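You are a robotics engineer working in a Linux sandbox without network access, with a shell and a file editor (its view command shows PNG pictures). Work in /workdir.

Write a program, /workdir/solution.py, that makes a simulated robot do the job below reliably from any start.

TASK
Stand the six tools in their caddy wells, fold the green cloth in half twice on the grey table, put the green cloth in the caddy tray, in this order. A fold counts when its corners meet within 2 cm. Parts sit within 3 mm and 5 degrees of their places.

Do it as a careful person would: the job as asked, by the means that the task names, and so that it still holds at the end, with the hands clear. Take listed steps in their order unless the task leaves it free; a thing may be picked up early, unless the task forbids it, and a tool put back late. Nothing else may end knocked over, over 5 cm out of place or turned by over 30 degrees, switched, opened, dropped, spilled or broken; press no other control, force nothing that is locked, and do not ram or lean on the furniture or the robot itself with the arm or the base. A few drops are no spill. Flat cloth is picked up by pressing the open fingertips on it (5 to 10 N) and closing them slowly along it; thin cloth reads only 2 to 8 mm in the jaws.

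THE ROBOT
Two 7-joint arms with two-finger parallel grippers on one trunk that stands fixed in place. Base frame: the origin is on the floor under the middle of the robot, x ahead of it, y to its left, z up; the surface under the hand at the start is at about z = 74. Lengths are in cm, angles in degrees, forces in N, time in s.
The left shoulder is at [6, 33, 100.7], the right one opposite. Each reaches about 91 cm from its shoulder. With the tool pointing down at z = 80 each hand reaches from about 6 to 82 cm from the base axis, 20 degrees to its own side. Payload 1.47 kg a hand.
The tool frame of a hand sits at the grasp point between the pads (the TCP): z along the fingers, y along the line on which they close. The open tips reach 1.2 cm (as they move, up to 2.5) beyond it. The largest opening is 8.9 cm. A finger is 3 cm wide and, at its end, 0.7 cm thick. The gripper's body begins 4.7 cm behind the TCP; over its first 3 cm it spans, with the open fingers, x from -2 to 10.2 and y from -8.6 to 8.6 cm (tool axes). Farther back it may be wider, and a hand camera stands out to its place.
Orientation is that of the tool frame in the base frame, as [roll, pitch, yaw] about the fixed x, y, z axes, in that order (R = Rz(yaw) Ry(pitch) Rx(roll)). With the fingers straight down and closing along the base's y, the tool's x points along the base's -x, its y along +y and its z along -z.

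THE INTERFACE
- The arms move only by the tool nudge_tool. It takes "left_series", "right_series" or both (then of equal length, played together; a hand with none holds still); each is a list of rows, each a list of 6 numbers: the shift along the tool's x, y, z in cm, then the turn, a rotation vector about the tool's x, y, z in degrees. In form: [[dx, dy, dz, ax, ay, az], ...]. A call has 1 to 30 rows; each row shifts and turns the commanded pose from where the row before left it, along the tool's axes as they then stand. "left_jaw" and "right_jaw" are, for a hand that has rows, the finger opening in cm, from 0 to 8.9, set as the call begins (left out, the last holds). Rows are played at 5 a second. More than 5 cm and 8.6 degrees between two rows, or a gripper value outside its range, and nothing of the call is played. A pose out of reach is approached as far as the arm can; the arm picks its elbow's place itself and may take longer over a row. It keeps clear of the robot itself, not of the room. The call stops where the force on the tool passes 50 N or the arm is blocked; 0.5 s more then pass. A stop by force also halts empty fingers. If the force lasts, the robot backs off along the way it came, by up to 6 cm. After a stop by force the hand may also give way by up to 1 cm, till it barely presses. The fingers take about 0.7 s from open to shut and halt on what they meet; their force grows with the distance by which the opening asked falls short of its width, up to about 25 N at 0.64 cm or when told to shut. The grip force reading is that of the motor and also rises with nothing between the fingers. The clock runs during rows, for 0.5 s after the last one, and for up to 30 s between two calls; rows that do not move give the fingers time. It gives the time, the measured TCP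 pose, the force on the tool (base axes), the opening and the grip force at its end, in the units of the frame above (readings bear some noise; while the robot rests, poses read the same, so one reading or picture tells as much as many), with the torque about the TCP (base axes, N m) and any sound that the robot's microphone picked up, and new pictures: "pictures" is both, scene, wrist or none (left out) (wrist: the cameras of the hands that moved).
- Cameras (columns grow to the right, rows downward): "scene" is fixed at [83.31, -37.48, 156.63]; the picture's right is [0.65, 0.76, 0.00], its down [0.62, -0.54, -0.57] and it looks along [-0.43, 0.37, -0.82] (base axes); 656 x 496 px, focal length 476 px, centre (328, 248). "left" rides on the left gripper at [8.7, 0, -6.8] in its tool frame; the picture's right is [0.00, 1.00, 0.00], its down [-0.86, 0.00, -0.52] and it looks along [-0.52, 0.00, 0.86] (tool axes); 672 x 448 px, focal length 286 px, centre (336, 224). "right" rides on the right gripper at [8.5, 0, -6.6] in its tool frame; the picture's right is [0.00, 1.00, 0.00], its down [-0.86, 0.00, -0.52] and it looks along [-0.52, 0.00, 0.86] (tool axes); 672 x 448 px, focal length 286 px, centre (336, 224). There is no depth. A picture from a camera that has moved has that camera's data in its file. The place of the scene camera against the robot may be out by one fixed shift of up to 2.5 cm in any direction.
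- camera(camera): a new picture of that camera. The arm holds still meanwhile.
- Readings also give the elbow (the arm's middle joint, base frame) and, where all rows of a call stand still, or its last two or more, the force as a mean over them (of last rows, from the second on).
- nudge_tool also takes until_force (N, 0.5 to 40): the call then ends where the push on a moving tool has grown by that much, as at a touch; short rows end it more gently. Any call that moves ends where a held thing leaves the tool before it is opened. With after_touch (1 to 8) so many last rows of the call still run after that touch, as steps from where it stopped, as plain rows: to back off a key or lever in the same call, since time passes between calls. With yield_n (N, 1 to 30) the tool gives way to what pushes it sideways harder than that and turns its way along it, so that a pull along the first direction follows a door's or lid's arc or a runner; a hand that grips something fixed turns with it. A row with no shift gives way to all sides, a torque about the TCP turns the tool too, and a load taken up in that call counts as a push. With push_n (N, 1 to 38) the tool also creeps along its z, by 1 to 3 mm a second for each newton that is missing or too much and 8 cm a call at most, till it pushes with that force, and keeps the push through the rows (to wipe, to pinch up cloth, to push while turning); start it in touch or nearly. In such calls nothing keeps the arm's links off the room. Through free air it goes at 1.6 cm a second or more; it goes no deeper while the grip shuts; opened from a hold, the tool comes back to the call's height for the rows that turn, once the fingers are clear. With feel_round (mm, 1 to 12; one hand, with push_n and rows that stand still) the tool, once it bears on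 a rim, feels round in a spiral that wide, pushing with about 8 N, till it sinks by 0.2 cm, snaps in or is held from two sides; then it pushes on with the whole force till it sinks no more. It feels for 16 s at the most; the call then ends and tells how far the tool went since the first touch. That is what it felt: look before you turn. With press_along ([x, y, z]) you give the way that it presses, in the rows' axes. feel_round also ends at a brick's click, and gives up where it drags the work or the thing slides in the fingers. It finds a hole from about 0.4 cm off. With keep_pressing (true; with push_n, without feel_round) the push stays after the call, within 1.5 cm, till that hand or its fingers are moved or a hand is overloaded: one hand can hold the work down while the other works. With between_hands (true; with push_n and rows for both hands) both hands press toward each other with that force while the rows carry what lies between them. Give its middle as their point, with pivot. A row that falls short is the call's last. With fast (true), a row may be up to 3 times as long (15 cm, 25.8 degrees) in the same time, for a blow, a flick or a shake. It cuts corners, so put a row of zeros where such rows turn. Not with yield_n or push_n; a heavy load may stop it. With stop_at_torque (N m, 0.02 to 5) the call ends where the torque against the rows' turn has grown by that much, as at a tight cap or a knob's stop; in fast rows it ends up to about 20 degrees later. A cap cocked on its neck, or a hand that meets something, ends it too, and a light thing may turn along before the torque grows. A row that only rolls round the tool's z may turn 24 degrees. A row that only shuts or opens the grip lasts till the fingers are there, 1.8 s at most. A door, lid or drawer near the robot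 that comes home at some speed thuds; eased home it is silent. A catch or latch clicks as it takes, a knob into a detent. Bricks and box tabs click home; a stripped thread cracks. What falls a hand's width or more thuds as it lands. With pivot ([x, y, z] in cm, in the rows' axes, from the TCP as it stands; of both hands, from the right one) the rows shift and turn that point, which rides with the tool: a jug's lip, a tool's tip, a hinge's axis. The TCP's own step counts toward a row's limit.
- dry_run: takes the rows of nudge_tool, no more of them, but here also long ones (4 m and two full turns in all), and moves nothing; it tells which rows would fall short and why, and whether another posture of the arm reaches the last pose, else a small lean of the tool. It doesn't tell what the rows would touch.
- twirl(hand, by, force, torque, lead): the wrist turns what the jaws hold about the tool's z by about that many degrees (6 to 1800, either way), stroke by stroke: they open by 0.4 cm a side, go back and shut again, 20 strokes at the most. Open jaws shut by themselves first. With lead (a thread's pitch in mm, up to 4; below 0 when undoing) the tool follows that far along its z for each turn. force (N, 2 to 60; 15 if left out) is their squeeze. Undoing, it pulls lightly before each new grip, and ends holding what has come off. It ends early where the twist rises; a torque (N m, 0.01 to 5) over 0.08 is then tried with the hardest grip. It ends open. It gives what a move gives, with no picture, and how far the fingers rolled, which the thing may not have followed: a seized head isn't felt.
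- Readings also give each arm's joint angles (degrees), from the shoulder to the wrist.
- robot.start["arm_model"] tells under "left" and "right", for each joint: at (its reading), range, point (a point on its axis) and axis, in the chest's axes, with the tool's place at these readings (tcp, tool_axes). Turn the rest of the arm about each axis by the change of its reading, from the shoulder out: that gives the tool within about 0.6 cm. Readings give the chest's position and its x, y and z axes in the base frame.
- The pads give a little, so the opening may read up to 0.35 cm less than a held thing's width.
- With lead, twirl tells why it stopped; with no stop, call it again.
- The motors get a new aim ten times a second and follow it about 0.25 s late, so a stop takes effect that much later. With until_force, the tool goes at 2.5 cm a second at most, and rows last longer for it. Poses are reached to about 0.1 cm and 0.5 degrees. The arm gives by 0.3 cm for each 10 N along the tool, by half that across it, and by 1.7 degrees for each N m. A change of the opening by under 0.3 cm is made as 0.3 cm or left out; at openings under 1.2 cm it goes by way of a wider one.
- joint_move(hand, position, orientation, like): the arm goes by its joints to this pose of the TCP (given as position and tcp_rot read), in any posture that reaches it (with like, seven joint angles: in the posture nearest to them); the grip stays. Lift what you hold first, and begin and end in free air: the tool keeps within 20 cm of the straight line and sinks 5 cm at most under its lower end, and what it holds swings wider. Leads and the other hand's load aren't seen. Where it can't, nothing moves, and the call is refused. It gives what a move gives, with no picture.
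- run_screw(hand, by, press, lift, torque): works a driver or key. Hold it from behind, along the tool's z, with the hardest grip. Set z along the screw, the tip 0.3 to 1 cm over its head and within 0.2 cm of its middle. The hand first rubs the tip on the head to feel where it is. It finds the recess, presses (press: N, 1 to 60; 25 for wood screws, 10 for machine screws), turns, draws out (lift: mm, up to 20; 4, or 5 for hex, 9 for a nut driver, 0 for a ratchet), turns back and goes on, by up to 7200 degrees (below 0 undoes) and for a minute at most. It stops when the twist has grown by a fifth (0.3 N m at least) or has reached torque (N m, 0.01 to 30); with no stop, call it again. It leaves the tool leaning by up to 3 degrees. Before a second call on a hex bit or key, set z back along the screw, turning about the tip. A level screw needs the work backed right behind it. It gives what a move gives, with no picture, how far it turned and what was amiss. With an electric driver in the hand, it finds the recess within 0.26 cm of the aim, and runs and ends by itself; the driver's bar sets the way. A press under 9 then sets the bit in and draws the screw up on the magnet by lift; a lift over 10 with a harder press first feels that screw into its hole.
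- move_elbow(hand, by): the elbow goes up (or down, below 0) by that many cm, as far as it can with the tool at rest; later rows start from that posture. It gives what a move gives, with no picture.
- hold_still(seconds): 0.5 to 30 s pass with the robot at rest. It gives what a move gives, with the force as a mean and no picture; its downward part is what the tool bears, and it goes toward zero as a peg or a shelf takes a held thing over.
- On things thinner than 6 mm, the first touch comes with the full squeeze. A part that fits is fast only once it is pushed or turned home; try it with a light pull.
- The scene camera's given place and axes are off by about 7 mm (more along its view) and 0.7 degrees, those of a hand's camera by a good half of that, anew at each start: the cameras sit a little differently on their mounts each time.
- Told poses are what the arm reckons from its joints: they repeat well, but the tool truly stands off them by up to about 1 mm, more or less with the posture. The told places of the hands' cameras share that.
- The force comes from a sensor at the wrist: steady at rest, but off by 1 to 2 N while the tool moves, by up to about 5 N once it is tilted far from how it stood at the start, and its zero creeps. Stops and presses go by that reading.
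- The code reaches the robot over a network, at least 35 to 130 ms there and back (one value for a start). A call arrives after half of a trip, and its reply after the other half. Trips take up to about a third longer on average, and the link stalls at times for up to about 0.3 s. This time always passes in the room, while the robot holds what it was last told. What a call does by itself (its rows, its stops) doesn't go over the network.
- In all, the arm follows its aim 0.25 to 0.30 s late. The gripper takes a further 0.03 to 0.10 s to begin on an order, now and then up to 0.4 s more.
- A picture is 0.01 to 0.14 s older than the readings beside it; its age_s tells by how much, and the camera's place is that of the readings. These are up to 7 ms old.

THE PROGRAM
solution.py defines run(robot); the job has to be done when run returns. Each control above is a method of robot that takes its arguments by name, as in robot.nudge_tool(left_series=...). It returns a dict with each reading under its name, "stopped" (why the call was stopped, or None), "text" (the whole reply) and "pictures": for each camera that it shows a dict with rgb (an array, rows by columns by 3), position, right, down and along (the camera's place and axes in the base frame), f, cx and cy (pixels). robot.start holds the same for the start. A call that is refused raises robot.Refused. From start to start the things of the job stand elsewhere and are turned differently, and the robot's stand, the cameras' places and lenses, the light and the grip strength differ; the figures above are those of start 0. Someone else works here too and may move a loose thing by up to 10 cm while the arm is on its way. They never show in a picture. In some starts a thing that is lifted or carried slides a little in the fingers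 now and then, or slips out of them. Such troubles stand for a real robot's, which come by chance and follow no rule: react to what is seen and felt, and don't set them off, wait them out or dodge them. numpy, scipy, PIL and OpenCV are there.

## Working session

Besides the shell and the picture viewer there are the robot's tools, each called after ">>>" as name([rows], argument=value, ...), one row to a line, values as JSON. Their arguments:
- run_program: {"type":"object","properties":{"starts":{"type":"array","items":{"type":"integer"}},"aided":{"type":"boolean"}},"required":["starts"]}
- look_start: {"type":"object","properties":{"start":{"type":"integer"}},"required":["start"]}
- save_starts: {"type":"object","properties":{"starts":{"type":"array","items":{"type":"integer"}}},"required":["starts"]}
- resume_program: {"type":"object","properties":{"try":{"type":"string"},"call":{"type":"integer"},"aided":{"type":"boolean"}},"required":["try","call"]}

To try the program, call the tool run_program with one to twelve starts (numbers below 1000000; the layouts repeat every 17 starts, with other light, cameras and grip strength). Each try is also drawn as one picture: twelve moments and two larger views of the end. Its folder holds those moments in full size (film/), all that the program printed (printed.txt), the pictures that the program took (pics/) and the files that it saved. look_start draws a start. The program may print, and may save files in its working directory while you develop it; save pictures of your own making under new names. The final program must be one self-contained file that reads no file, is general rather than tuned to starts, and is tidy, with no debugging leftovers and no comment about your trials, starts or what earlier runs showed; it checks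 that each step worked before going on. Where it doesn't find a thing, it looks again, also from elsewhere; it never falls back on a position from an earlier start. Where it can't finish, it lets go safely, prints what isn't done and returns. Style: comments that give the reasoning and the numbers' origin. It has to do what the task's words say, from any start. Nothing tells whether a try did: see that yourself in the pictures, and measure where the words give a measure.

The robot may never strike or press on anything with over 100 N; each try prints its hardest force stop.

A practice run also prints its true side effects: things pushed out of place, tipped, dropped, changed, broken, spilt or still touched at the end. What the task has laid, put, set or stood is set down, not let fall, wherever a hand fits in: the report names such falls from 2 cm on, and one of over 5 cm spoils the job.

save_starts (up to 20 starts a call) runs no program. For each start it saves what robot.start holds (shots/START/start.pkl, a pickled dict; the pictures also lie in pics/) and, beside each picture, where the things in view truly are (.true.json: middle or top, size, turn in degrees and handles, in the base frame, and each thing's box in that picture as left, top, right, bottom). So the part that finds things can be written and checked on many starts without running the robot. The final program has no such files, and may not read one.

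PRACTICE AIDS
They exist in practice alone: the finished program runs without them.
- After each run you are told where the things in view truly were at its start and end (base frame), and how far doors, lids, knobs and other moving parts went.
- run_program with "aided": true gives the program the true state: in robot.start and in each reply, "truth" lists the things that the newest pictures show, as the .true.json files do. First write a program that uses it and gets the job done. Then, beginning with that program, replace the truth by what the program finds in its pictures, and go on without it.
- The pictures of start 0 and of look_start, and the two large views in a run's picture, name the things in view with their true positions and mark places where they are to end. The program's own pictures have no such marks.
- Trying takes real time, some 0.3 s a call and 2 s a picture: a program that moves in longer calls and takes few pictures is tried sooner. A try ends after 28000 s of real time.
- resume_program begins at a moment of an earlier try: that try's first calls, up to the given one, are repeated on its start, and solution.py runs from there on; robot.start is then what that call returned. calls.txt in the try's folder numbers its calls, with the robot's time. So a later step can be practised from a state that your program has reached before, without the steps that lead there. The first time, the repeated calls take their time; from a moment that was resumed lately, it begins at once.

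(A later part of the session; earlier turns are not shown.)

```bash
cd /workdir && sed -n 1,330p src/cloth_do.py
```

```text
# ---------------------------------------------------------------------------
# Handling the cloth
# ---------------------------------------------------------------------------

AHEAD = np.array([1.0, 0.0])
RIGHT = np.array([0.0, -1.0])
LAY_YAWS = {"left": (0, 180), "right": (-330, -160)}  # the cameras keep off the caddy
STAND_BY = pose((34, 14), 102, 90)


class ClothHands:
    """Pinching, carrying and letting go, in the free part of the table to the right of the caddy."""

    def __init__(self, place):
        self.place, self.arms = place, place.arms
        self.held = {}  # for each hand that holds the cloth, the opening from which it pinched
        self.measure_room()
        self.where = np.array([45.0, self.line - 18])  # where to look for the cloth
        self.laid_at = None                            # the x of the side that was held last

    def measure_room(self):
        """The cloth is laid ahead of x = start and to the right of y = line.

        The left hand has to pass the caddy 3 cm inside that line, leaning over it where its arm is too short.
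        """
        place = self.place
        corners = place.caddy.corners()
        rim = np.vstack([np.linspace(a, b, 20) for a, b in zip(corners, np.roll(corners, 1, axis=0))])
        self.balls = np.vstack([np.c_[on_level(rim, RIM - 0.5), np.full(len(rim), 0.5)]]
                               + [tool.balls() for tool in place.tools if tool.foot is not None])
        self.start = max(place.table.near + 4, 25)
        self.line = min(corners[:, 1].min() - 2.8, -11)
        while min(hand_clearance(in_reach("left", pose((x, self.line - 3), TABLE + 1, yaw)), 3, self.balls)
                  for x in self.start + np.arange(0, 36, 2) for yaw in (0, 90, 180)) < 1.2:
            self.line -= 0.5
        log('work area', self.start, self.line)  # DEV

    def look(self, folds=0):
        """The cloth's outline from straight above, by the right hand's camera; whole, if that can be had."""
        place, z = self.place, (112.0, 104.0, 98.0)[folds]
        elsewhere = [(45, self.line - 22), place.caddy.middle, (62, self.line - 22), (42, self.line - 45)]
        for attempt in range(6):
            for hand in HANDS:
                if self.arms.reading[hand + "_joint angles"][5] < -20:  # the wrist has flipped over
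                    place.straighten(hand)
                    place.park(hand)
            outside = place.caddy.outside(self.where)
            if outside < 6 or self.where[1] > -12:
                place.park("left")
            elif self.arms.pose("left")[1] < STAND_BY[1] - 3:
                place.go(left=place.way_to("left", STAND_BY))
            view = place.look("right", aimed(on_level(self.where, TABLE), z, -180, tilt=18, off=17))
            outline = Outline(view, (TABLE if outside > 0 else FLOOR) + 0.12 * 2 ** folds)
            if outline.area > 40:
                self.where = outline.middle
                if outline.whole or attempt >= 2:
                    return outline
                z = min(z + 6, 118)
            elif elsewhere:
                self.where, z = np.array(elsewhere.pop(0)), 114
        raise GiveUp("I can't find the cloth")

    def was_held(self, point):
        return self.laid_at is not None and abs(point[0] - self.laid_at) < 6

    def pinch_pose(self, hand, point, closing, opening, partner=None, level=TABLE, shift=(0, 0)):
        """The best pose for a pinch at the point that closes along the heading: its merit, and the pose.

        Out of easy reach the hand leans, but only about the closing line, so that both fingers
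        bear on the cloth; they do so with their inner corners then. `partner` is the other
        hand's point, and `shift` how far this one is to slide.
        """
        side = towards(closing + 90)
        side *= np.sign(side @ (point - SHOULDER[hand][:2]))
        options = []
        for turn in (90, -90):
            yaw, room = free_yaw(hand, point, closing + turn)
            for lean in range(0, 30, 2):
                p = pose(point + 1.3 * min(lean / 6, 1) * side, level, yaw, lean * side)
                if reach_left_over(hand, p) > 1:
                    break
            way = np.linspace(p, p + pose(shift, 0, 0), 1 + int(np.linalg.norm(shift)))
            clearance = min(hand_clearance(q, opening, self.balls) for q in way)
            merit = -0.08 * lean - 0.15 * max(35 - room, 0) - 10 * max(0.8 - clearance, 0)
            merit -= 5 * max(1 - reach_left_over(hand, p), 0) + 5 * max(1 - self.place.table.inside(point), 0)
            merit -= 2 * max(18.5 - dist(point - 8.6 * towards(yaw), SHOULDER[OTHER[hand]][:2]), 0)  # the camera's room
            if partner is not None:
                # Neither the camera nor the forearm may come near the other hand.
                merit -= 0.4 * max(19 - dist(point - 8 * towards(yaw), partner), 0)
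                arm = np.linspace(SHOULDER[hand][:2], point, 20)
                merit -= 0.7 * max(15 - np.linalg.norm(arm - partner, axis=1).min(), 0)
                yaw += wrap(-90 - heading(SIDE[hand] * (partner - point)))
            # To come side by side with the other, the hand shouldn't have to twist the cloth.
            options.append((merit - 0.01 * abs(yaw - np.clip(yaw, *LAY_YAWS[hand])), p))
        return max(options, key=lambda option: option[0])

    def touch_down(self, poses, before, opening):
        """Set the open fingers on the cloth at the poses (by hand), if it still lies as the outline `before` shows."""
        place = self.place
        between, ways = np.mean([p[:2] for p in poses.values()], axis=0), {}
        for hand, p in poses.items():
            # Two hands do their turning 7 cm farther out, where their cameras can't meet.
            out = pose(p[:2] + 7 * unit(p[:2] - between), CLEAR, p[3], p[4:])
            way = place.way_to(hand, out)
            ways[hand] = [in_reach(hand, q, 1) for q in (way[0], way[-1], at_height(p, CLEAR), at_height(p, TABLE + 11))]
        place.go(**ways, jaw=opening, rest=1, look=True)
        for hand, p in poses.items():
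            log('  same', hand, before.agreement(Outline(place.view(hand), before.z), p[:2]))  # DEV
            if before.agreement(Outline(place.view(hand), before.z), p[:2]) < 0.75:
                raise Setback("the cloth isn't where it was")
        DEV_pinch(self, poses)  # DEV
        self.sink(poses, opening)

    def sink(self, poses, opening):
        arms = self.arms
        over = {hand: at_height(p, p[2] + 2.5) for hand, p in poses.items()}
        arms.move(**over, jaw=opening, step=1.5, until_force=4)
        if any(dist(arms.pose(hand)[:2], p[:2]) > 0.6 or arms.pose(hand)[2] > p[2] + 3.5 for hand, p in over.items()):
            raise Setback("a hand doesn't get to the cloth")
        arms.move(**{hand: at_height(p, p[2] - 0.5) for hand, p in poses.items()}, step=0.45, until_force=3)

    def slide(self, shifts, push):
        """Move the hands over the table while they press on it."""
        self.arms.move(**{hand: self.arms.pose(hand) + pose(shift, 0, 0) for hand, shift in shifts.items()},
                       step=0.6, push_n=push)

    def pinch(self, poses, before, tries, slack=None, slowly=False):
        """Pinch the cloth up, with each (opening, push) of the tries in turn till the fingers hold it.

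        Empty fingers shut to under 0.15 cm; cloth keeps them 0.2 or more apart.
        With `slack`, each hand first slides that far.
        """
        arms = self.arms
        self.touch_down(poses, before, tries[0][0])
        for attempt, (opening, push) in enumerate(tries):
            if attempt:
                self.sink(poses, opening)
            arms.stay(poses, 2, push_n=push)
            if slack:
                self.slide({hand: slack[hand] for hand in poses}, push)
            for jaw in (*np.arange(opening - 0.5, 1.4, -0.5 if slowly else -OPEN)[not slowly:], 0):
                arms.stay(poses, 1, jaw=jaw, push_n=push)
            log('  GRIP', opening, push, *[arms.gap(hand) for hand in poses])  # DEV
            missed = {hand: p for hand, p in poses.items() if arms.gap(hand) < 0.18}
            self.held.update({hand: opening for hand in poses if hand not in missed})
            if missed:
                # Opened on the cloth, the fingers spread out again what they've gathered.
                arms.stay(missed, 1, jaw=opening, push_n=push)
            arms.move(**{hand: at_height(arms.pose(hand), p[2] + 1.5) for hand, p in poses.items()}, step=1)
            poses = missed
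            if not missed:
                return
        if self.held:
            self.press_open(6)
        self.rise(missed)
        raise Setback("the fingers missed the cloth")

    def carry(self, **move):
        """A move with the cloth in the fingers."""
        self.place.go(**move)
        self.check_grip()

    def check_grip(self):
        if any(self.arms.gap(hand) < 0.09 for hand in self.held):
            raise Setback("the cloth slipped out")

    def rise(self, hands):
        self.arms.move(**{hand: in_reach(hand, self.arms.pose(hand) + pose((0, 0), 4, 0), 1) for hand in hands}, step=1.5)

    def release(self, way=np.zeros(2), opening=3.0):
        """Open, draw the fingers off the cloth along `way`, and rise."""
        hands, self.held = list(self.held), {}
        if hands:
            self.arms.stay(hands, jaw=opening)
            self.arms.move(**{hand: in_reach(hand, self.arms.pose(hand) + pose(way, 0.2, 0), 1) for hand in hands}, step=1.5)
            self.rise(hands)

    def press_open(self, push, strokes=None):
        """Let go by undoing the pinch: the fingers open while they bear on the cloth, and may stroke it flat."""
        arms, held = self.arms, self.held
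        arms.move(**{hand: at_height(arms.pose(hand), TABLE - 0.5) for hand in held}, step=0.45, until_force=1.5)
        arms.stay(held, 1, push_n=push)
        arms.stay(held, 1, jaw=max(held.values()), push_n=push)
        self.held = {}
        if strokes:
            self.slide(strokes, 2)
        self.rise(held)

    def put_down(self):
        """After a setback: set down what is still held, so that it doesn't fall, and let go."""
        arms, ways = self.arms, {}
        for hand in self.held:
            p = arms.pose(hand)
            if p[2] > TABLE + 4 and arms.gap(hand) > 0.09:
                xy = np.array([self.start + 6, self.line - 5 - 15 * (hand == "right" and len(ways))])
                high = TABLE + 44 if self.place.caddy.outside(p[:2]) < 4 else p[2]
                # It sinks with a drag toward the robot, so that it isn't crumpled.
                ways[hand] = [in_reach(hand, pose(*way, p[3]))
                              for way in ((p, high), (xy + 20 * AHEAD + 3 * RIGHT, high), (xy, TABLE + 2))]
                self.where, self.laid_at = xy + 10 * AHEAD, None
        if len(ways) == 1:
            empty = OTHER[next(iter(ways))]
            arms.move(**{empty: self.place.way_to(empty, PARKED[empty])})
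        if ways:
            arms.move(**ways, step=3)
        self.release()

    def lift_side_by_side(self, x, y, z, spare):
        """Bring the left hand up to x, y, z and the right one beside it, `spare` closer; returns their yaws."""
        left, right = self.arms.pose("left"), self.arms.pose("right")
        apart, turn = dist(left[:2], right[:2]), wrap(-90 - heading(right[:2] - left[:2]))
        yaws = {hand: np.clip(p[3] + turn, *LAY_YAWS[hand]) for hand, p in zip(HANDS, (left, right))}
        ways = {"left": [], "right": []}
        for share, rise in ((0, 0.3), (0.25, 0.7), (0.5, 1), (0.75, 1), (1, 1)):
            xy = left[:2] + share * ((x, y) - left[:2])
            # The robot keeps its hands 19.5 cm apart.
            reach = max(apart - spare, min(apart, 20)) * towards(-90 - (1 - share) * turn)
            for hand, p, point in zip(HANDS, (left, right), (xy, xy + reach)):
                there = pose(point, p[2] + rise * (z - p[2]), p[3] + share * (yaws[hand] - p[3]))
                ways[hand].append(in_reach(hand, there))
        self.carry(**ways, step=3, rest=1)
        return yaws

    def lay(self, ends, yaws, way, path, step):
        """Carry the cloth along a path of (distance from the hands' ends along `way`, height, lean)."""
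        ways = {hand: [in_reach(hand, pose(xy + on * way, z, yaws[hand], -lean * way)) for on, z, lean in path]
                for hand, xy in ends.items()}
        self.carry(**{hand: poses[0] for hand, poses in ways.items()}, step=3, rest=2)
        DEV_hang(self, path[0][1] < TABLE + 20)  # DEV
        self.carry(**{hand: poses[1:] for hand, poses in ways.items()}, step=step)

    def shift_into_reach(self, outline, point):
        """The least shift of the cloth, on the free table, that lets the left hand work upright at the point."""
        shifts = np.array(list(itertools.product(np.arange(-30, 31, 1.5), repeat=2)))
        edge, there = outline.points[::10] + shifts[:, None], point + shifts
        swept = np.min([self.place.caddy.outside(edge - share * shifts[:, None]).min(axis=1) for share in (0, 0.3, 0.6)], axis=0)
        trouble = np.maximum([np.linalg.norm(there - SHOULDER["left"][:2], axis=1) - 70,
                              5 - self.place.caddy.outside(there),
                              30 * (min(2, self.place.caddy.outside(outline.points).min()) - swept),
                              3 * (2 - self.place.table.inside(edge).min(axis=1)),
                              3 * (edge[..., 0].max(axis=1) - self.start - 42)], 0)
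        return shifts[np.argmin(np.linalg.norm(shifts, axis=1) + 4 * trouble.sum(axis=0))]

    def drag(self, outline, shift):
        """Slide the cloth over the table under two fingers, which press near the edge that leads."""
        way, options = unit(shift), []
        for on, aside in itertools.product(np.arange(-4, 24, 1.5), (0, -3, 3)):
            point = outline.centre + on * way + aside * across(way)
            if outline.covers(point + 2.8 * towards(np.arange(0, 360, 45)).T).all():
                options.append((on - abs(aside), point))
        for _, point in sorted(options, key=lambda option: -option[0]):
            merit, p = self.pinch_pose("right", point, heading(way) + 90, 3, shift=shift)
            if merit > -3:
                log('  DRAG', shift)  # DEV
                self.touch_down({"right": p}, outline, 3)
                self.arms.stay(["right"], 2, push_n=5)
                self.slide({"right": shift}, 5)
                self.rise(["right"])
                self.where, self.laid_at = outline.middle + shift, self.laid_at and self.laid_at + shift[0]
                return True
        return False


# ---------------------------------------------------------------------------
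# Spreading the cloth
#
# Cloth that hangs and is then laid down with a drag lies flat, and its own
# corners trail. So the heap is lifted by two tips and laid, then by the side
# that trailed, till it lies open.
# ---------------------------------------------------------------------------

# A finger that stands on a thick part keeps the other off the cloth, so each try is wider and harder.
ON_A_HEAP = ((3.5, 6), (4.5, 10), (6, 12))


class Hold:
    """A way to take the cloth with both hands: at two tips of its outline, or by the straight side between them."""

    def __init__(self, hands, outline, a, b):
        self.hands, self.tips = hands, {"left": a, "right": b}
        self.apart, self.along = dist(a.point, b.point), unit(b.point - a.point)
        self.edge, self.inward = outline.between(a, b)
        bulge = np.abs((self.edge - a.point) @ self.inward).max()
        self.by_side = 26 < self.apart < CLOTH + 2.5 and bulge < 2.2
        # Best is one whole side of the cloth; a tip that was held last may be only a fold.
        self.worth = 0.15 * min(self.apart, 2 * CLOTH - self.apart)
        self.worth += self.by_side * (2 + 2 * np.exp(-((self.apart - CLOTH) / 2.5) ** 2 - (bulge / 2) ** 2))
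        self.worth -= sum(0.7 * min(tip.doubt, 3) + 1.5 * hands.was_held(tip.point) for tip in (a, b))
        if self.by_side and outline.area > 0.85 * CLOTH ** 2:
            # An edge that is turned in opens only where it trails, so the cloth is held across its shorter way.
            self.worth += np.clip(CLOTH - 0.5 - Box(outline.points, self.inward).length, 0, 1.5)

    def plan(self, shift=np.zeros(2)):
        """How easy the harder pinch and both are, and their poses, were the cloth shifted so."""
        find = self.side_pose if self.by_side else self.tip_pose
        merits, poses = zip(*(find(hand, self.tips[hand], self.tips[OTHER[hand]], shift) for hand in HANDS))
        return min(merits), sum(merits), dict(zip(HANDS, poses))

    def tip_pose(self, hand, tip, other, shift):
        """A pinch just inside a tip, best with its crease nearly along the line that halves the tip.

        A crease across the tip stays in the cloth as a dog-ear, so such a pinch is set deeper.
        """
        options = []
        for turn in (25, -25, 0, 45, -45, 70, -70, 90):
            depth = np.clip(0.6 + 1.9 / np.tan(np.radians(tip.angle / 2)), 2.7 + abs(turn) / 60, 4.3)
            merit, p = self.hands.pinch_pose(hand, tip.point + depth * tip.inward + shift, heading(tip.inward) + 90 + turn,
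                                             3.5, other and other.point + 3 * other.inward + shift)
            options.append((merit - 1.5 * ((abs(turn) - 20) / 70) ** 2, p))
        return max(options, key=lambda option: option[0])

    def side_pose(self, hand, tip, other, shift):
        """A pinch that closes along the edge, so that it doesn't turn the edge in, and spares the corner.

        The two are 23 cm apart; a sharp tip is made of two layers and gets the wider berth.
        """
        onward = SIDE[hand] * self.along
        inset = (self.apart - 23) * np.clip(0.5 + (other.angle - tip.angle) / 250, 0.35, 0.65)
        on_edge = self.edge[np.abs((self.edge - tip.point) @ onward - inset) < 1.5].mean(axis=0) + shift
        for depth in (0.8, 1.8):
            merit, p = self.hands.pinch_pose(hand, on_edge + depth * self.inward, heading(onward), 3.2, on_edge + 23 * onward)
            if np.linalg.norm(p[4:]) < 3 or p[4:] @ self.inward > 0:
                break
        return merit, p


class Spreading:
    def __init__(self, hands):
```

```bash
cd /workdir && sed -n 330,580p src/cloth_do.py
```

```text
    def __init__(self, hands):
        self.hands, self.arms = hands, hands.arms
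        self.chance = np.random.default_rng(0)
        self.widest, self.luck, self.drags = 0.0, 0.0, 0

    def step(self, outline):
        """Lay the cloth out once more, or first bring it to where both hands can."""
        # Lays that open it no further may keep the same fold in it, so then the choice is varied.
        self.luck = 0.0 if outline.area > self.widest + 30 else min(self.luck + 0.25, 1.5)
        self.widest = max(self.widest, outline.area)
        hold, poses, shift = self.choose(outline)
        self.drags = self.drags + 1 if shift is not None else 0
        if shift is not None and self.hands.drag(outline, shift):
            return
        if shift is not None or hold is None:
            self.fetch(outline)
        else:
            self.lay_out(outline, hold, poses)

    def choose(self, outline):
        """The hold that promises most, its poses, and the shift that the cloth needs first, if any."""
        hands, options = self.hands, []
        on_caddy = hands.place.caddy.outside(outline.points).min() < -3
        for a, b in itertools.permutations([] if on_caddy else outline.corners, 2):
            if dist(a.point, b.point) > 19 and abs(wrap(heading(b.point - a.point) + 100)) < 100:
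                hold = Hold(hands, outline, a, b)
                worth = hold.worth + self.luck * self.chance.normal()
                least, ease, poses = hold.plan()
                if least > -4:
                    options.append((worth + ease, hold, poses, None))
                if ease < -2 and self.drags < 2:
                    shift = hands.shift_into_reach(outline, poses["left"][:2])
                    least, ease, poses = hold.plan(shift)
                    if least > -4 and np.linalg.norm(shift) > 2:
                        options.append((worth + ease - 1.5 - 0.05 * np.linalg.norm(shift), hold, poses, shift))
        for o in sorted(options, key=lambda o: -o[0])[:3]: log('  hold', '%.1f' % o[0], o[1].tips['left'].point, o[1].tips['right'].point, o[1].by_side, '%.1f' % o[1].worth, o[3])  # DEV
        return max(options, key=lambda option: option[0], default=(0, None, None, None))[1:]

    def lay_out(self, outline, hold, poses):
        """Hang the cloth taut between the hands and lay it away from the robot or toward it."""
        hands, arms = self.hands, self.arms
        if hold.by_side:
            # The inner fingers would pull the edge taut between them and slip, so it's given slack.
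            hands.pinch(poses, outline, ((3.2, 6), (4.2, 8)), slack={hand: 1.2 * SIDE[hand] * hold.along for hand in HANDS})
        else:
            hands.pinch(poses, outline, ON_A_HEAP)
        overhang = 5.2 if hold.by_side else 3.0
        # Held by a side it's laid the same way up, else that side would stay turned over.
        way = -1 if hold.by_side and hold.inward @ across(hold.along) > 0 else 1
        y = hands.line - overhang
        yaws = hands.lift_side_by_side(hands.start + (4 if way > 0 else 22), y, TABLE + 35, 0.5 if hold.by_side else 2)
        wide = arms.pose("right")
        wide[1] = y - 44
        arms.move(right=wide, step=0.35, until_force=1.5)
        hands.check_grip()
        apart = dist(arms.pose("left")[:3], arms.pose("right")[:3]) - 0.6
        # Held along a side it hangs 30 cm deep, held across (38 cm apart) 22 cm. Then it
        # will lie as a triangle, and the left hand has to get at its corner again.
        hang = np.interp(apart, (31, 38), (29.5, 23))
        way = -1 if apart > 28.5 else way
        way = getattr(self, 'force_way', None) or way  # DEV
        log('STRETCH', apart, arms.gap('left'), arms.gap('right'), way, 'side' if hold.by_side else 'tips')  # DEV
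        x = hands.start + (hang + 4) * (way > 0)
        path = [(-hang - 4, hang + 2), (-hang - 1, hang - 1), (-hang / 2, hang / 2 - 0.5), (0, 3.3)]
        ends = {"left": np.array([x, y]), "right": np.array([x, y - apart])}
        hands.lay(ends, yaws, way * AHEAD, [(on, TABLE + z, 0) for on, z in path], step=2.5)
        # Each corner sticks down out of its pinch. It's set down with a move toward the other hand, so that it's laid outward.
        landing = ((SWAY, {"left": 0.8, "right": 3.3}), (0, {"left": 0.6, "right": 0.6}))
        hands.carry(**{hand: [in_reach(hand, pose(ends[hand] + sway * RIGHT, TABLE + z[hand], yaws[hand])) for sway, z in landing]
                       for hand in HANDS}, step=1)
        hands.press_open(3, {hand: 1.5 * way * AHEAD - SIDE[hand] * (overhang - 2.7) * RIGHT for hand in HANDS})
        hands.where, hands.laid_at = np.array([x - way * hang / 2, y - apart / 2]), x

    def fetch(self, outline):
        """With the right hand alone, lift the cloth by a tip and draw it out toward the left hand."""
        hands, caddy, options = self.hands, self.hands.place.caddy, []
        spots = [(tip.point + 3 * tip.inward, tip.inward, min(tip.doubt, 3)) for tip in outline.corners]
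        spots += [(edge + 3 * unit(outline.centre - edge), outline.centre - edge, 6) for edge in outline.points[::20]]
        for point, inward, doubt in spots:
            level = caddy.level(point)
            if outline.covers(point) and all(caddy.level(point + 3 * way) == level for way in towards(np.arange(0, 360, 45)).T):
                for turn in (90, 50, 130):
                    merit, p = hands.pinch_pose("right", point, heading(inward) + turn, 4.2, level=level)
                    if merit > -4:
                        options.append((merit - doubt + 0.5 * self.chance.normal(), p))
        if not options:
            raise GiveUp("I can't get at the cloth")
        p = max(options, key=lambda option: option[0])[1]
        log('  FETCH')  # DEV
        hands.place.park("left")
        hands.pinch({"right": p}, outline, ON_A_HEAP)
        # By a corner it hangs 42 cm deep.
        hands.carry(right=in_reach("right", at_height(p, TABLE + 45)), step=3)
        end = np.array([hands.start + 7, hands.line - 4])
        hands.lay({"right": end}, {"right": np.clip(p[3], -300, -240)}, -RIGHT,
                  [(-40, TABLE + 45, 0), (-40, TABLE + 39, 0), (-20, TABLE + 17, 0), (-2, TABLE + 2, 0), (0, TABLE + 1, 0)], step=3)
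        hands.press_open(3)
        hands.where, hands.laid_at, self.widest = end + 18 * RIGHT, None, 0.0


# ---------------------------------------------------------------------------
# Folding the cloth and putting it in the tray
#
# Lifted by its middle line, the cloth's halves hang together; laid down with a
# drag, their corners trail together.
# ---------------------------------------------------------------------------

STEPS = 40


class ClothWork:
    def __init__(self, place):
        self.place, self.arms = place, place.arms
        self.hands = ClothHands(place)
        self.spreading = Spreading(self.hands)
        self.folds, self.fold_way = 0, RIGHT  # the folds made so far, and the way that the last one faces
        self.allowed = 0.9                    # the flaw (cm) with which the cloth counts as lying open

    def middle_line(self, outline):
        """The middles of the left and right sides, if the cloth lies open."""
        if outline.area < 0.92 * CLOTH ** 2:
            return None
        box = outline.box(RIGHT)
        log('  square', np.array([heading(box.way), box.length, box.width, box.misfit]), *DEV_square(self, box.middle, box.way))  # DEV
        if max(abs(box.length - CLOTH), abs(box.width - CLOTH)) > 1.5 or box.misfit > 2.5:
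            return None
        # A corner that is turned over is blunt, or it shortens a side, as a ripple does.
        corners, blunt = map(np.array, zip(*(box.corner(*ends) for ends in ((-1, -1), (-1, 1), (1, 1), (1, -1)))))
        sides = np.linalg.norm(corners - np.roll(corners, -1, axis=0), axis=1)
        log('   flaw', sides, blunt, self.allowed)  # DEV
        if max(CLOTH - sides.min(), 1.3 * blunt.max()) > self.allowed:
            self.allowed += 0.2
            return None
        ends = []
        for side, (near, far) in ((-1, corners[:2, 1]), (1, corners[:1:-1, 1])):
            # Ripples lie where it was held, so the middle is reckoned from the end that trailed.
            held = sum(end * self.hands.was_held(box.to_base((0, end * box.width / 2))) for end in (-1, 1))
            along = (near + far) / 2 + 0.3 + 0.45 * held * max(CLOTH - (far - near), 0)
            ends.append(box.to_base((box.edge(0, side, along, 2.5), along)))
        return ends

    def lay_fold(self, ends, yaws, way):
        """Lay the hanging halves along `way`, so that the hands end at `ends`, and let go.

        They hang 14 cm. An 8 cm drag on their edges turns both backward, and the lean tips the fold over forward.
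        """
        path = ((-26, 17.5, 0), (-25, 14.2, 0), (-17, 12.3, 0), (-13.5, 11, 0), (-2, 1.8, 20), (0, 0.8, 20))
        self.hands.lay(ends, yaws, way, [(on, TABLE + z, lean) for on, z, lean in path], step=2)
        self.hands.release(2.5 * way, opening=1.5)
        self.hands.where, self.hands.laid_at = np.mean(list(ends.values()), axis=0) - 7 * way, None
        self.folds, self.fold_way = self.folds + 1, way

    def fold_once(self, outline, ends):
        """Both hands lift the middle line by its ends."""
        hands, line = self.hands, unit(ends[1] - ends[0])
        merits, poses = zip(*(hands.pinch_pose(hand, end + 1.3 * SIDE[hand] * line, heading(line) + 90, 4.5, other)
                              for hand, end, other in zip(HANDS, ends, ends[::-1])))
        log('  fold merits', merits)  # DEV
        if min(merits) < -2.5:
            shift = hands.shift_into_reach(outline, ends[0])
            if np.linalg.norm(shift) < 1 or not hands.drag(outline, shift):
                self.spreading.step(outline)
            return
        self.allowed += 1  # a pinch that misses leaves a harmless ripple
        hands.pinch(dict(zip(HANDS, poses)), outline, [FOLD1], slowly=True)
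        self.allowed -= 1
        apart = dist(self.arms.pose("left")[:2], self.arms.pose("right")[:2]) - 0.2
        x, y = max(hands.start + 6, 39 + 0.4 * (hands.line + 11)), hands.line - 3
        yaws = hands.lift_side_by_side(x + 26, y, TABLE + 17.5, spare=0.2)
        self.lay_fold({"left": np.array([x, y]), "right": np.array([x, y - apart])}, yaws, -AHEAD)
        hands.laid_at = x

    def fold_again(self, outline, box):
        """The doubled cloth is stiff enough to hang square from one pinch in its middle.

        There the fingers would often slide the upper layer alone. At the fold they get both,
        so a pinch there first raises a ridge across the cloth, and then the ridge is taken.
        """
        hands, arms = self.hands, self.arms
        way = across(box.way) * np.sign(across(box.way) @ RIGHT)
        middle = box.middle + BIAS * way
        at_fold = middle + (box.length / 2 - 1.2) * box.way
        p = hands.pinch_pose("right", at_fold, heading(way), RIDGE)[1]
        DEV_catch(self, box, None)  # DEV
        hands.pinch({"right": p}, outline, [(RIDGE, 6)], slowly=True)
        DEV_catch(self, box, 'ridge')  # DEV
        arms.stay(["right"], jaw=4.5)
        # The ridge sinks toward the open edge, and the hand leans to stand square to it.
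        arms.move(right=[pose(middle, TABLE + z, p[3], LEAN * box.way) for z in (1.5, HOVER)], step=1.5, look=True)
        arms.stay(["right"], 1, jaw=0)
        log('  GRIP', RIDGE, LEAN, arms.gap('right'))  # DEV
        hands.carry(right=pose(middle, TABLE + 3, p[3], LEAN * box.way), step=1)
        DEV_catch(self, box, 'squeeze')  # DEV
        hands.carry(right=pose(middle, TABLE + 17.5, p[3]), step=2)
        self.lay_fold({"right": box.middle + 15 * way}, {"right": p[3]}, way)

    def put_in_tray(self, outline, box):
        """Lift the folded cloth by its last fold, which holds all four layers, and lay it in the tray."""
        place, hands, caddy = self.place, self.hands, self.place.caddy
        tray = caddy.to_base(TRAY_MIDDLE)
        # One finger stands 5 cm in from the fold and the other on the table beside it.
        point = box.to_base((box.edge(0, 1, 0, 3) - 2.3, 0))
        # It hangs 13 cm deep and is drawn in over a wall, which turns its lower edge back as the table would.
        path = ((-12.5, 17.5), (-12.5, 14.2), (-6, 12), (3, 3.8), (5.6, 2.8), (5, 1.3))
        options = []
        for drawn, turn in itertools.product(caddy.yaw + np.array([0, 90, 180]), (90, -90)):
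            grip_yaw, grip_room = free_yaw("right", point, heading(box.way) + turn)
            yaw, room = free_yaw("right", tray, drawn + turn)
            poses = [in_reach("right", pose(tray + on * towards(drawn), FLOOR + z, yaw), 1.5) for on, z in path]
            clearance = min(hand_clearance(p, 6, hands.balls) for p in poses + [at_height(poses[-1], FLOOR)])
            merit = 3 * min(clearance, 0.6) + 0.1 * (min(room, 35) + min(grip_room, 35)) - 0.003 * abs(yaw - grip_yaw)
            options.append((merit - 0.2 * np.linalg.norm(poses[-1][4:]), pose(point, TABLE, grip_yaw), poses, towards(drawn)))
        log('  tray merits', np.array([o[0] for o in options]))  # DEV
        _, grip, poses, way = max(options, key=lambda option: option[0])
        place.park("left")
        hands.pinch({"right": grip}, outline, ((6, 6), (6.5, 8)))
        high = CLEAR + 14
        hands.carry(right=[at_height(grip, TABLE + 3), pose(point - 8 * box.way, TABLE + 18, grip[3])], step=2)
        hands.carry(right=[at_height(self.arms.pose("right"), high), in_reach("right", at_height(poses[0], high)), poses[0]],
                    step=2.5, turn=5, rest=2, look=True)
        log('** hang', DEV_meet(self))  # DEV
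        hands.carry(right=poses[1:], step=1.5)
        hands.press_open(6)
        hands.where, self.fold_way = tray, way

    def well_folded(self, box):
        """Corners that don't meet make the outline longer than half the cloth, or less square."""
        return box.length < 17 and abs(box.width - (31.7, 16)[self.folds - 1]) < 1 and box.misfit < 1.6

    def run(self):
        for _ in range(STEPS):
            try:
                outline = self.hands.look(self.folds)
                box = outline.box(self.fold_way)
                DEV_state(self, outline, box)  # DEV
                if self.folds and not self.well_folded(box):
                    self.folds = 0
                elif self.folds == 2 and self.place.caddy.outside(box.middle) < 0:
                    return
                elif self.folds == 2:
                    self.put_in_tray(outline, box)
                elif self.folds == 1:
                    self.fold_again(outline, box)
                elif (ends := self.middle_line(outline)) is not None:
                    self.fold_once(outline, ends)
                else:
                    self.spreading.step(outline)
            except Setback as setback:
                log('SETBACK', setback)  # DEV
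                self.hands.put_down()
        raise GiveUp("the cloth won't lie as it should")
```

```bash
cd /workdir && cat src/cloth_see.py src/work.py dev/logger.py dev/v.sh dev/build.py
```

```text
# ---------------------------------------------------------------------------
# Seeing the cloth
# ---------------------------------------------------------------------------

CLOTH = 31.5   # the side of the square cloth, measured lying flat
SPACING = 0.1  # cm between the points of an outline


def greenness(view):
    """About 0.33 on the cloth, 0.17 where it shines, and near 0 on grey and on teal."""
    r, g, b = cv2.split(cv2.GaussianBlur(view.rgb, (0, 0), 0.8))
    return (g - np.maximum(r, b)) / (g + 0.12)


def fit_line(points):
    middle = points.mean(axis=0)
    direction = np.linalg.svd(points - middle, full_matrices=False)[2][0]
    return middle, direction * np.sign(direction @ (points[-1] - points[0]))


def crossing(a, u, b, v):
    return a + u * ((b - a) @ across(v)) / (u @ across(v))


class Corner:
    """A jutting point of the cloth's outline, with the two edges that run from it."""

    def __init__(self, outline, index):
        steps = np.arange(int(36 / SPACING))
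        count = len(outline.points)
        lines, self.lengths, wobble = [], [], 0.0
        for way in (1, -1):
            arm = outline.points[(index + way * steps) % count]
            seen = outline.seen[(index + way * steps) % count]
            middle, direction = fit_line(arm[4:26])
            wobble = max(wobble, np.std((arm[4:26] - middle) @ across(direction)))
            lines.append((middle, direction))
            self.lengths.append(self._straight_length(arm, seen))
        self.edges = [direction for _, direction in lines]
        self.angle = np.degrees(np.arccos(np.clip(self.edges[0] @ self.edges[1], -1, 1)))
        self.inward = unit(self.edges[0] + self.edges[1])
        self.index, self.point = index, outline.points[index]
        meeting = crossing(*lines[0], *lines[1]) if 25 < self.angle < 150 else self.point
        blunt = dist(meeting, self.point)
        if blunt < 0.5:
            self.point = meeting
        # A corner of the cloth itself that lies flat is square, sharp and straight-edged;
        # what a fold makes of the outline seldom is all three. Under 1 is a sure one.
        self.doubt = np.linalg.norm([(self.angle - 90) / 9, blunt / 0.55, wobble / 0.06])

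    @staticmethod
    def _straight_length(arm, seen):
        """How far the outline runs on without a bend."""
        end = 10
        while end + 5 < len(arm) and seen[end:end + 5].all():
            chord = arm[end + 5] - arm[3]
            if np.abs((arm[3:end + 5] - arm[3]) @ across(unit(chord))).max() > 0.12 + 0.028 * np.linalg.norm(chord):
                break
            end += 5
        return dist(arm[end], arm[0])


class Box:
    """A rectangle round an outline's points, leaving out the few that jut most. Its length lies along `way`."""

    def __init__(self, points, way):
        self.way, self.axes = way, np.array([way, across(way)])
        low, high = np.percentile(points @ self.axes.T, (7, 93), axis=0)
        self.middle, self.size = (low + high) / 2 @ self.axes, high - low
        self.length, self.width = self.size
        self.points = (points - self.middle) @ self.axes.T
        self.off = np.abs((np.abs(self.points) - self.size / 2).max(axis=1))
        self.misfit = self.off.max()

    def to_base(self, local):
        return self.middle + np.asarray(local, float) @ self.axes

    def edge(self, axis, end, round_about, within, at=None):
        """Where the outline truly crosses that axis at one end (1 or -1), by a line through a stretch of it."""
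        out, along = self.points[:, axis], self.points[:, 1 - axis]
        stretch = (end * out > 0) & (np.abs(along - round_about) < within)
        return np.polyval(np.polyfit(along[stretch], out[stretch], 1), round_about if at is None else at)

    def corner(self, *ends):
        """Where the two sides at a corner would meet, and how far short of that the cloth ends."""
        at = np.array(ends) * self.size / 2
        meeting = np.array([self.edge(k, ends[k], at[1 - k] - 6 * ends[1 - k], 3, at[1 - k]) for k in (0, 1)])
        return meeting, np.linalg.norm(self.points - meeting, axis=1).min()


class Outline:
    """The edge of the largest green patch in a view, as it lies on the level z."""

    def __init__(self, view, z):
        self.view, self.z = view, z
        self.green = greenness(view)
        fine = cv2.resize(self.green, None, fx=3, fy=3, interpolation=cv2.INTER_LINEAR) > 0.14
        contours = cv2.findContours(fine.astype(np.uint8), cv2.RETR_EXTERNAL, cv2.CHAIN_APPROX_NONE)[0]
        self.area, self.corners, self.whole = 0.0, [], False
        if not contours or max(map(cv2.contourArea, contours)) < 9 * 300:
            return
        points = view.on_plane((max(contours, key=cv2.contourArea)[:, 0] - 1) / 3, z)
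        points = ndimage.gaussian_filter1d(points, 2.0, axis=0, mode="wrap")
        run = np.r_[0, np.cumsum(np.linalg.norm(np.diff(points, axis=0), axis=1))]
        self.points = np.column_stack([np.interp(np.arange(0, run[-1], SPACING), run, c) for c in points.T])
        x, y = self.points.T
        self.area = (x @ np.roll(y, -1) - y @ np.roll(x, -1)) / 2
        if self.area < 0:
            self.points, self.area = self.points[::-1], -self.area
        self.middle = (self.points.min(axis=0) + self.points.max(axis=0)) / 2
        moments = cv2.moments(self.points.astype(np.float32))
        self.centre = np.array([moments["m10"], moments["m01"]]) / moments["m00"]

        # The edge isn't the cloth's own at the picture's border or beside the black fingers.
        pixels = view.pixels(on_level(self.points, z))
        black = (cv2.blur(view.rgb.max(axis=2), (3, 3)) < 0.3) & (self.green < 0.1)
        black = cv2.morphologyEx(black.astype(np.uint8), cv2.MORPH_OPEN, np.ones((5, 5)))
        self.seen = view.inside(pixels) & (sample(cv2.dilate(black, np.ones((9, 9))), pixels) == 0)
        self.whole = self.seen.mean() > 0.99

        ahead = np.roll(self.points, -18, axis=0) - self.points
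        behind = self.points - np.roll(self.points, 18, axis=0)
        bend = wrap(heading(ahead.T) - heading(behind.T))
        clear = ndimage.minimum_filter1d(self.seen, 31, mode="wrap")
        peaks = (bend == ndimage.maximum_filter1d(bend, 31, mode="wrap")) & (bend > 35) & clear
        self.corners = [Corner(self, i) for i in np.flatnonzero(peaks)]

    def covers(self, points):
        """For each point on the table, whether the cloth lies there."""
        return sample(self.green, self.view.pixels(on_level(points, self.z))) > 0.14

    def agreement(self, other, point):
        """The share of the spots round the point, as far as the other outline's view shows them, on which both agree."""
        spots = point + np.array(list(itertools.product(np.arange(-4, 4.1, 0.5), repeat=2)))
        pixels = other.view.pixels(on_level(spots, self.z))
        spots = spots[other.view.inside(pixels) & (sample(other.view.clear, pixels) > 0.5)]
        return np.mean(self.covers(spots) == other.covers(spots))

    def between(self, a, b):
        """The edge from one corner to another, the shorter way round, and the way into the cloth from it."""
        steps = int(wrap(b.index - a.index, len(self.points)))
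        edge = self.points[(a.index + np.sign(steps) * np.arange(abs(steps))) % len(self.points)]
        return edge, np.sign(steps) * across(unit(b.point - a.point))

    def box(self, way):
        """The rectangle that fits the edge best, with its first axis about along `way`."""
        boxes = [Box(self.points, towards(heading(way) + turn)) for turn in np.arange(-44, 45, 4)]
        rough = min(boxes, key=lambda box: box.off.mean()).way
        boxes = [Box(self.points, towards(heading(rough) + turn)) for turn in np.arange(-3, 3.1, 0.5)]
        return min(boxes, key=lambda box: box.off.mean())


# ---------------------------------------------------------------------------
# The workplace: what is known of the things, and how to look at them
# ---------------------------------------------------------------------------

CLEAR = 88.0  # fingertips at this height pass over the tallest tool (85.2) and any heap of cloth
PARKED = {"left": pose((30, 45), 104, 120), "right": pose((33, -47), 104, -150)}


class Workplace:
    def __init__(self, robot):
        self.arms = Arms(robot)
        self.mount = {hand: np.zeros(6) for hand in HANDS}
        self.table = Table()
        self.caddy = None
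        self.tools = the_tools()

    def go(self, **move):
        """A move that is meant to touch nothing."""
        if not self.arms.move(**move):
            raise Setback(self.arms.reading["stopped"])
        for hand in HANDS:
            if hand in move and dist(self.arms.pose(hand)[:3], np.atleast_2d(move[hand])[-1, :3]) > 2.5:
                raise Setback(f"the {hand} arm doesn't get there")

    def way_to(self, hand, p):
        """The way to a pose: up, over and down."""
        here = self.arms.pose(hand)
        if dist(here[:2], p[:2]) < 1.5 and abs(here[3] - p[3]) < 10:
            return [p]
        up = at_height(here, max(here[2], CLEAR))
        if SIDE[hand] * here[1] < -15:
            up[0] = max(up[0], 33)  # straight up it would meet the other arm's shoulder
        return [up, at_height(p, max(p[2], CLEAR)), p]

    def park(self, hand):
        if dist(self.arms.pose(hand)[:3], PARKED[hand][:3]) > 3:
            self.go(**{hand: self.way_to(hand, PARKED[hand])})

    def straighten(self, hand):
        """Bring an arm that has worked itself into a cramped posture back to the one in which it began."""
        arms, start = self.arms, self.arms.robot.start
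        p = arms.pose(hand)
        away = p[:2] - SHOULDER[hand][:2]
        out = SHOULDER[hand][:2] + np.clip(np.linalg.norm(away), 42, 62) * unit(away)
        arms.move(**{hand: [pose(out, max(p[2], CLEAR), p[3]), pose(out, CLEAR + 10, p[3])]}, step=3)
        if arms.pose(hand)[2] > CLEAR + 4:
            arms.call("joint_move", hand=hand, position=[42, 28 * SIDE[hand], 106], orientation=[180, 0, 180],
                      like=list(start[hand + "_joint angles"]))

    def view(self, hand):
        """The picture that the hand's camera took at the end of the last move."""
        view = View(self.arms.reading["pictures"][hand], self.mount[hand])
        view.hide_fingers(self.arms.pose(hand)[:3], self.arms.tool_axes(hand), self.arms.gap(hand))
        return view

    def look(self, hand, p, jaw=OPEN):
        self.go(**{hand: self.way_to(hand, in_reach(hand, p))}, jaw=jaw, rest=1, look=True)
        return self.view(hand)

    def find_caddy(self):
        """Look for the caddy, first where the left hand works best, then round that."""
        self.park("right")
        for target in ((46, 7), (46, -12), (46, 26), (62, 7), (34, 7), (46, 7)):
            view = self.look("left", aimed((*target, RIM), 109, 180, tilt=14))
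            score, caddy = spot_caddy(view)
            log('spot', score, caddy and caddy.place)  # DEV
            if score > 0.42:
                self.caddy = caddy
                self.table.add(view, caddy)
                return
        raise GiveUp("I can't find the caddy")

    def calibrate(self, hand):
        """Find how the camera sits on the hand, from the caddy's edges as seen from all round.

        Its told place is off by more than the 1 mm of play that a tool has in its well.
        """
        for _ in range(4):
            self.park(OTHER[hand])
            wells = on_level(self.caddy.to_base((0, 7)), RIM)
            arm = heading(wells[:2] - SHOULDER[hand][:2])
            views, edges, caddies = [], [], []
            for turn, z, tilt, aside in ((70, 92, 0, 0), (180, 101, 20, 7), (180, 92, 0, -7), (290, 92, 0, 0)):
                yaw = arm + SIDE[hand] * turn
                view = self.look(hand, aimed(wells + on_level(aside * towards(yaw + 90), 0), z, yaw, tilt))
                score, caddy = spot_caddy(view, self.caddy)
                if score < 0.3:
                    break
                self.table.add(view, caddy)
                caddy, found, _ = trace_caddy(view, caddy, np.zeros(6), 2.0)
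                views.append(view), edges.append(found), caddies.append(caddy)
            else:
                caddy, mount, share = fit_caddy(views, edges, caddies[-1], np.zeros(6), 2.0)
                log('calibrated', hand, caddy.place, mount, share, self.table.near, self.table.left)  # DEV
                # Under half of the edges fit if the caddy was moved between the views.
                if share > 0.45:
                    self.caddy, self.mount[hand] = caddy, mount
                    return
            self.find_caddy()
        raise GiveUp("I can't see the caddy's edges well enough")

    def follow_caddy(self, hand, views):
        """Where the views show the caddy, if it's still near its known place."""
        mount, caddy = self.mount[hand], self.caddy
        for _ in range(2):
            traced = [trace_caddy(view, caddy, mount, 0.01) for view in views]
            caddy, _, share = fit_caddy(views, [edges for _, edges, _ in traced], traced[0][0], mount, 0.01)
            score = np.mean([edge_score(view, caddy) for view in views])
            log('follow', caddy.place, share, score)  # DEV
            if share > 0.4 and score > 0.35:
                return caddy
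            caddy = spot_caddy(views[0])[1] or self.caddy
        return None

import time as _time, pickle as _pickle
np.set_printoptions(precision=2, suppress=True, linewidth=200)
_logf = open('log.txt', 'w', buffering=1)
def log(*a): print(*a, file=_logf)
class Logged:
    """development only: logs every call, keeps the pictures"""
    def __init__(s, robot):
        s._r = robot; s.start = robot.start; s.Refused = robot.Refused; s.n = 0; s.tr = robot.start.get('truth', []); s.last = robot.start
        s.t0 = _time.time()
    def truth(s, name):
        for t in s.tr:
            if t['name'] == name: return t
    def __getattr__(s, name):
        def f(**a):
            t = _time.time()
            r = getattr(s._r, name)(**a)
            s.n += 1
            if 'truth' in r: s.tr = r['truth']
            if 'left_position' in r: s.last = r
            hs = [h for h in ('left', 'right') if h + '_series' in a or a.get('hand') == h]
            o = ' '.join('%s=%s' % (k, v) for k, v in a.items() if not k.endswith('series') and k != 'pictures')
            st = (r.get('stopped') or '')
            st = 'TOUCH' if 'as much as was asked' in st else st[:90]
            log('  #%d %s w%.0f t%s %s %s' % (s.n, name[:5], _time.time() - s.t0, r.get('time_s'), o, st),
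                  *['| %s %s %s F%s g%s %s j7 %s' % (h[0], np.round(Arms.pose(type('A', (Arms,), {'reading': r, '__init__': lambda s: None})(), h), 2).tolist(), len(a.get(h + '_series', [])), r.get(h + '_force'), r.get(h + '_finger_gap'), r.get(h + '_grip_force'), r[h + '_joint angles'][6]) for h in hs if h + '_position' in r])
            known = ('left_', 'right_', 'chest', 'time_s', 'left joints', 'right joints', 'stopped in', 'stops so far')
            for l in r['text'].split('\n'):
                if not l.startswith(known) and l != 'taken': log('      >', l[:260])
            if r.get('pictures'):
                d = {k: v for k, v in s.last.items() if k not in ('pictures', 'text')}
                d['truth'] = s.tr
                d['pictures'] = {c: {**p, 'rgb': cv2.imencode('.png', np.ascontiguousarray(p['rgb'][..., ::-1]))[1]} for c, p in r['pictures'].items()}
                _pickle.dump(d, open('r%03d.pkl' % s.n, 'wb'))
                c = s.truth('green cloth')
                if c: log('      cloth', c.get('own_corners'), c.get('lies_open'), c.get('top_z'))
            return r
        return f
def DEV_truth(s, tool):
    t = s.arms.robot.truth(tool.name)
    return ('T', t['centre'], t['tilt']) if t else ()
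def DEV_corners(s):
    t = s.arms.robot.truth('green cloth')
    return np.array(t['own_corners']) if t else None
def DEV_square(s, middle, way):
    c = DEV_corners(s)
    if c is None: return ()
    l = (c[:, :2] - middle) @ np.array([way, across(way)]).T
    return 'in', np.round(np.c_[15.3 - np.abs(l), c[:, 2] - 74.1], 1).tolist()
def DEV_pinch(s, poses):
    c = DEV_corners(s)
    if c is None: return
    for h, p in poses.items():
        d = np.linalg.norm(c[:, :2] - p[:2], axis=1); k = d.argmin()
        log('  PINCH', h[0], 'ABCD'[k], '%.1f' % d[k], 'closing off diag %.0f' % abs(wrap(p[3] + 90 - heading(p[:2] - c[k, :2]), 180)), 'lean %.0f' % np.linalg.norm(p[4:]))
def DEV_meet(s):
    c = DEV_corners(s)
    if c is None: return ''
    d = np.linalg.norm(c[:, None] - c, axis=2)
    return 'MEET ' + str(np.round(np.sort(d[np.triu_indices(4, 1)]), 1).tolist())
def DEV_state(s, outline, box):
    c = DEV_corners(s); extra = []
    if s.folds:
        extra = [np.array([box.length, box.width, box.misfit]), DEV_meet(s), s.place.caddy.to_own(box.middle)]
        if c is not None:
            l = np.c_[(c[:, :2] - box.middle) @ box.axes.T, c[:, 2] - TABLE]
            log('  corners', np.round(l[np.argsort(-l[:, 2])], 1).tolist())
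    if c is not None and not s.folds and outline.area > 850:
        # how far each true corner is from where a square through the others would put it
        try:
            ideal = [box.corner(*e) for e in ((-1, -1), (-1, 1), (1, 1), (1, -1))]
            pts = np.array([box.to_base(m) for m, _ in ideal])
            log('  ears', *['%s%.1f/%.1f' % ('ABCD'[k], np.linalg.norm(pts - c[k, :2], axis=1).min(), ideal[np.linalg.norm(pts - c[k, :2], axis=1).argmin()][1]) for k in range(4)])
        except Exception: pass
    log('== %s' % ('spread', 'fold1', 'fold2')[s.folds], round(outline.area), *extra, s.arms.robot.n)
def DEV_hang(s, on):
    if on:
        s.arms.stay(['right'], 1, pictures='wrist'); c = DEV_corners(s)
        if c is not None: log('** hang', s.arms.gap('right'), DEV_meet(s), np.round(c - s.arms.pose('right')[:3], 1).tolist(), s.arms.robot.n)
def DEV_catch(s, box, label):
    if label: s.arms.stay(['right'], 1, pictures='wrist')
    C = DEV_corners(s)
    if C is None: return
    if not label: s.C0 = C; return
    way = across(box.way); C0 = s.C0
    sg = np.sign((C0[:, :2] - box.middle) @ way); inward = -sg * ((C - C0)[:, :2] @ way)
    top = np.array([C0[k, 2] >= C0[sg == sg[k], 2].max() for k in range(4)])
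    log('** catch', label, 'gap', s.arms.gap('right'), 'top %.1f bottom %.1f' % (inward[top].sum(), inward[~top].sum()), s.arms.robot.n)
# v.sh RUN main.py 'VARIANT'
(cat dev/$2; echo "VARIANT = $3") > dev/_v.py; python3 dev/mk.py $1 dev/_v.py
"""build.py main.py [modules..]  -> dev solution;  build.py final -> final"""
import sys
MODS=['motion','view','caddy','tool_see','cloth_see','work','tool_do','cloth_do']
import os
s=''.join(open(f'src/{n}.py').read() for n in MODS if os.path.exists(f'src/{n}.py'))
if sys.argv[1]=='final':
    s+=open('src/main.py').read()
    s=''.join(l for l in s.splitlines(True) if not l.rstrip().endswith('# DEV'))
else:
    s+=open('dev/logger.py').read()+open(sys.argv[1]).read()
open('solution.py','w').write(s); compile(s,'solution.py','exec'); print(len(s.splitlines()),'lines')
```

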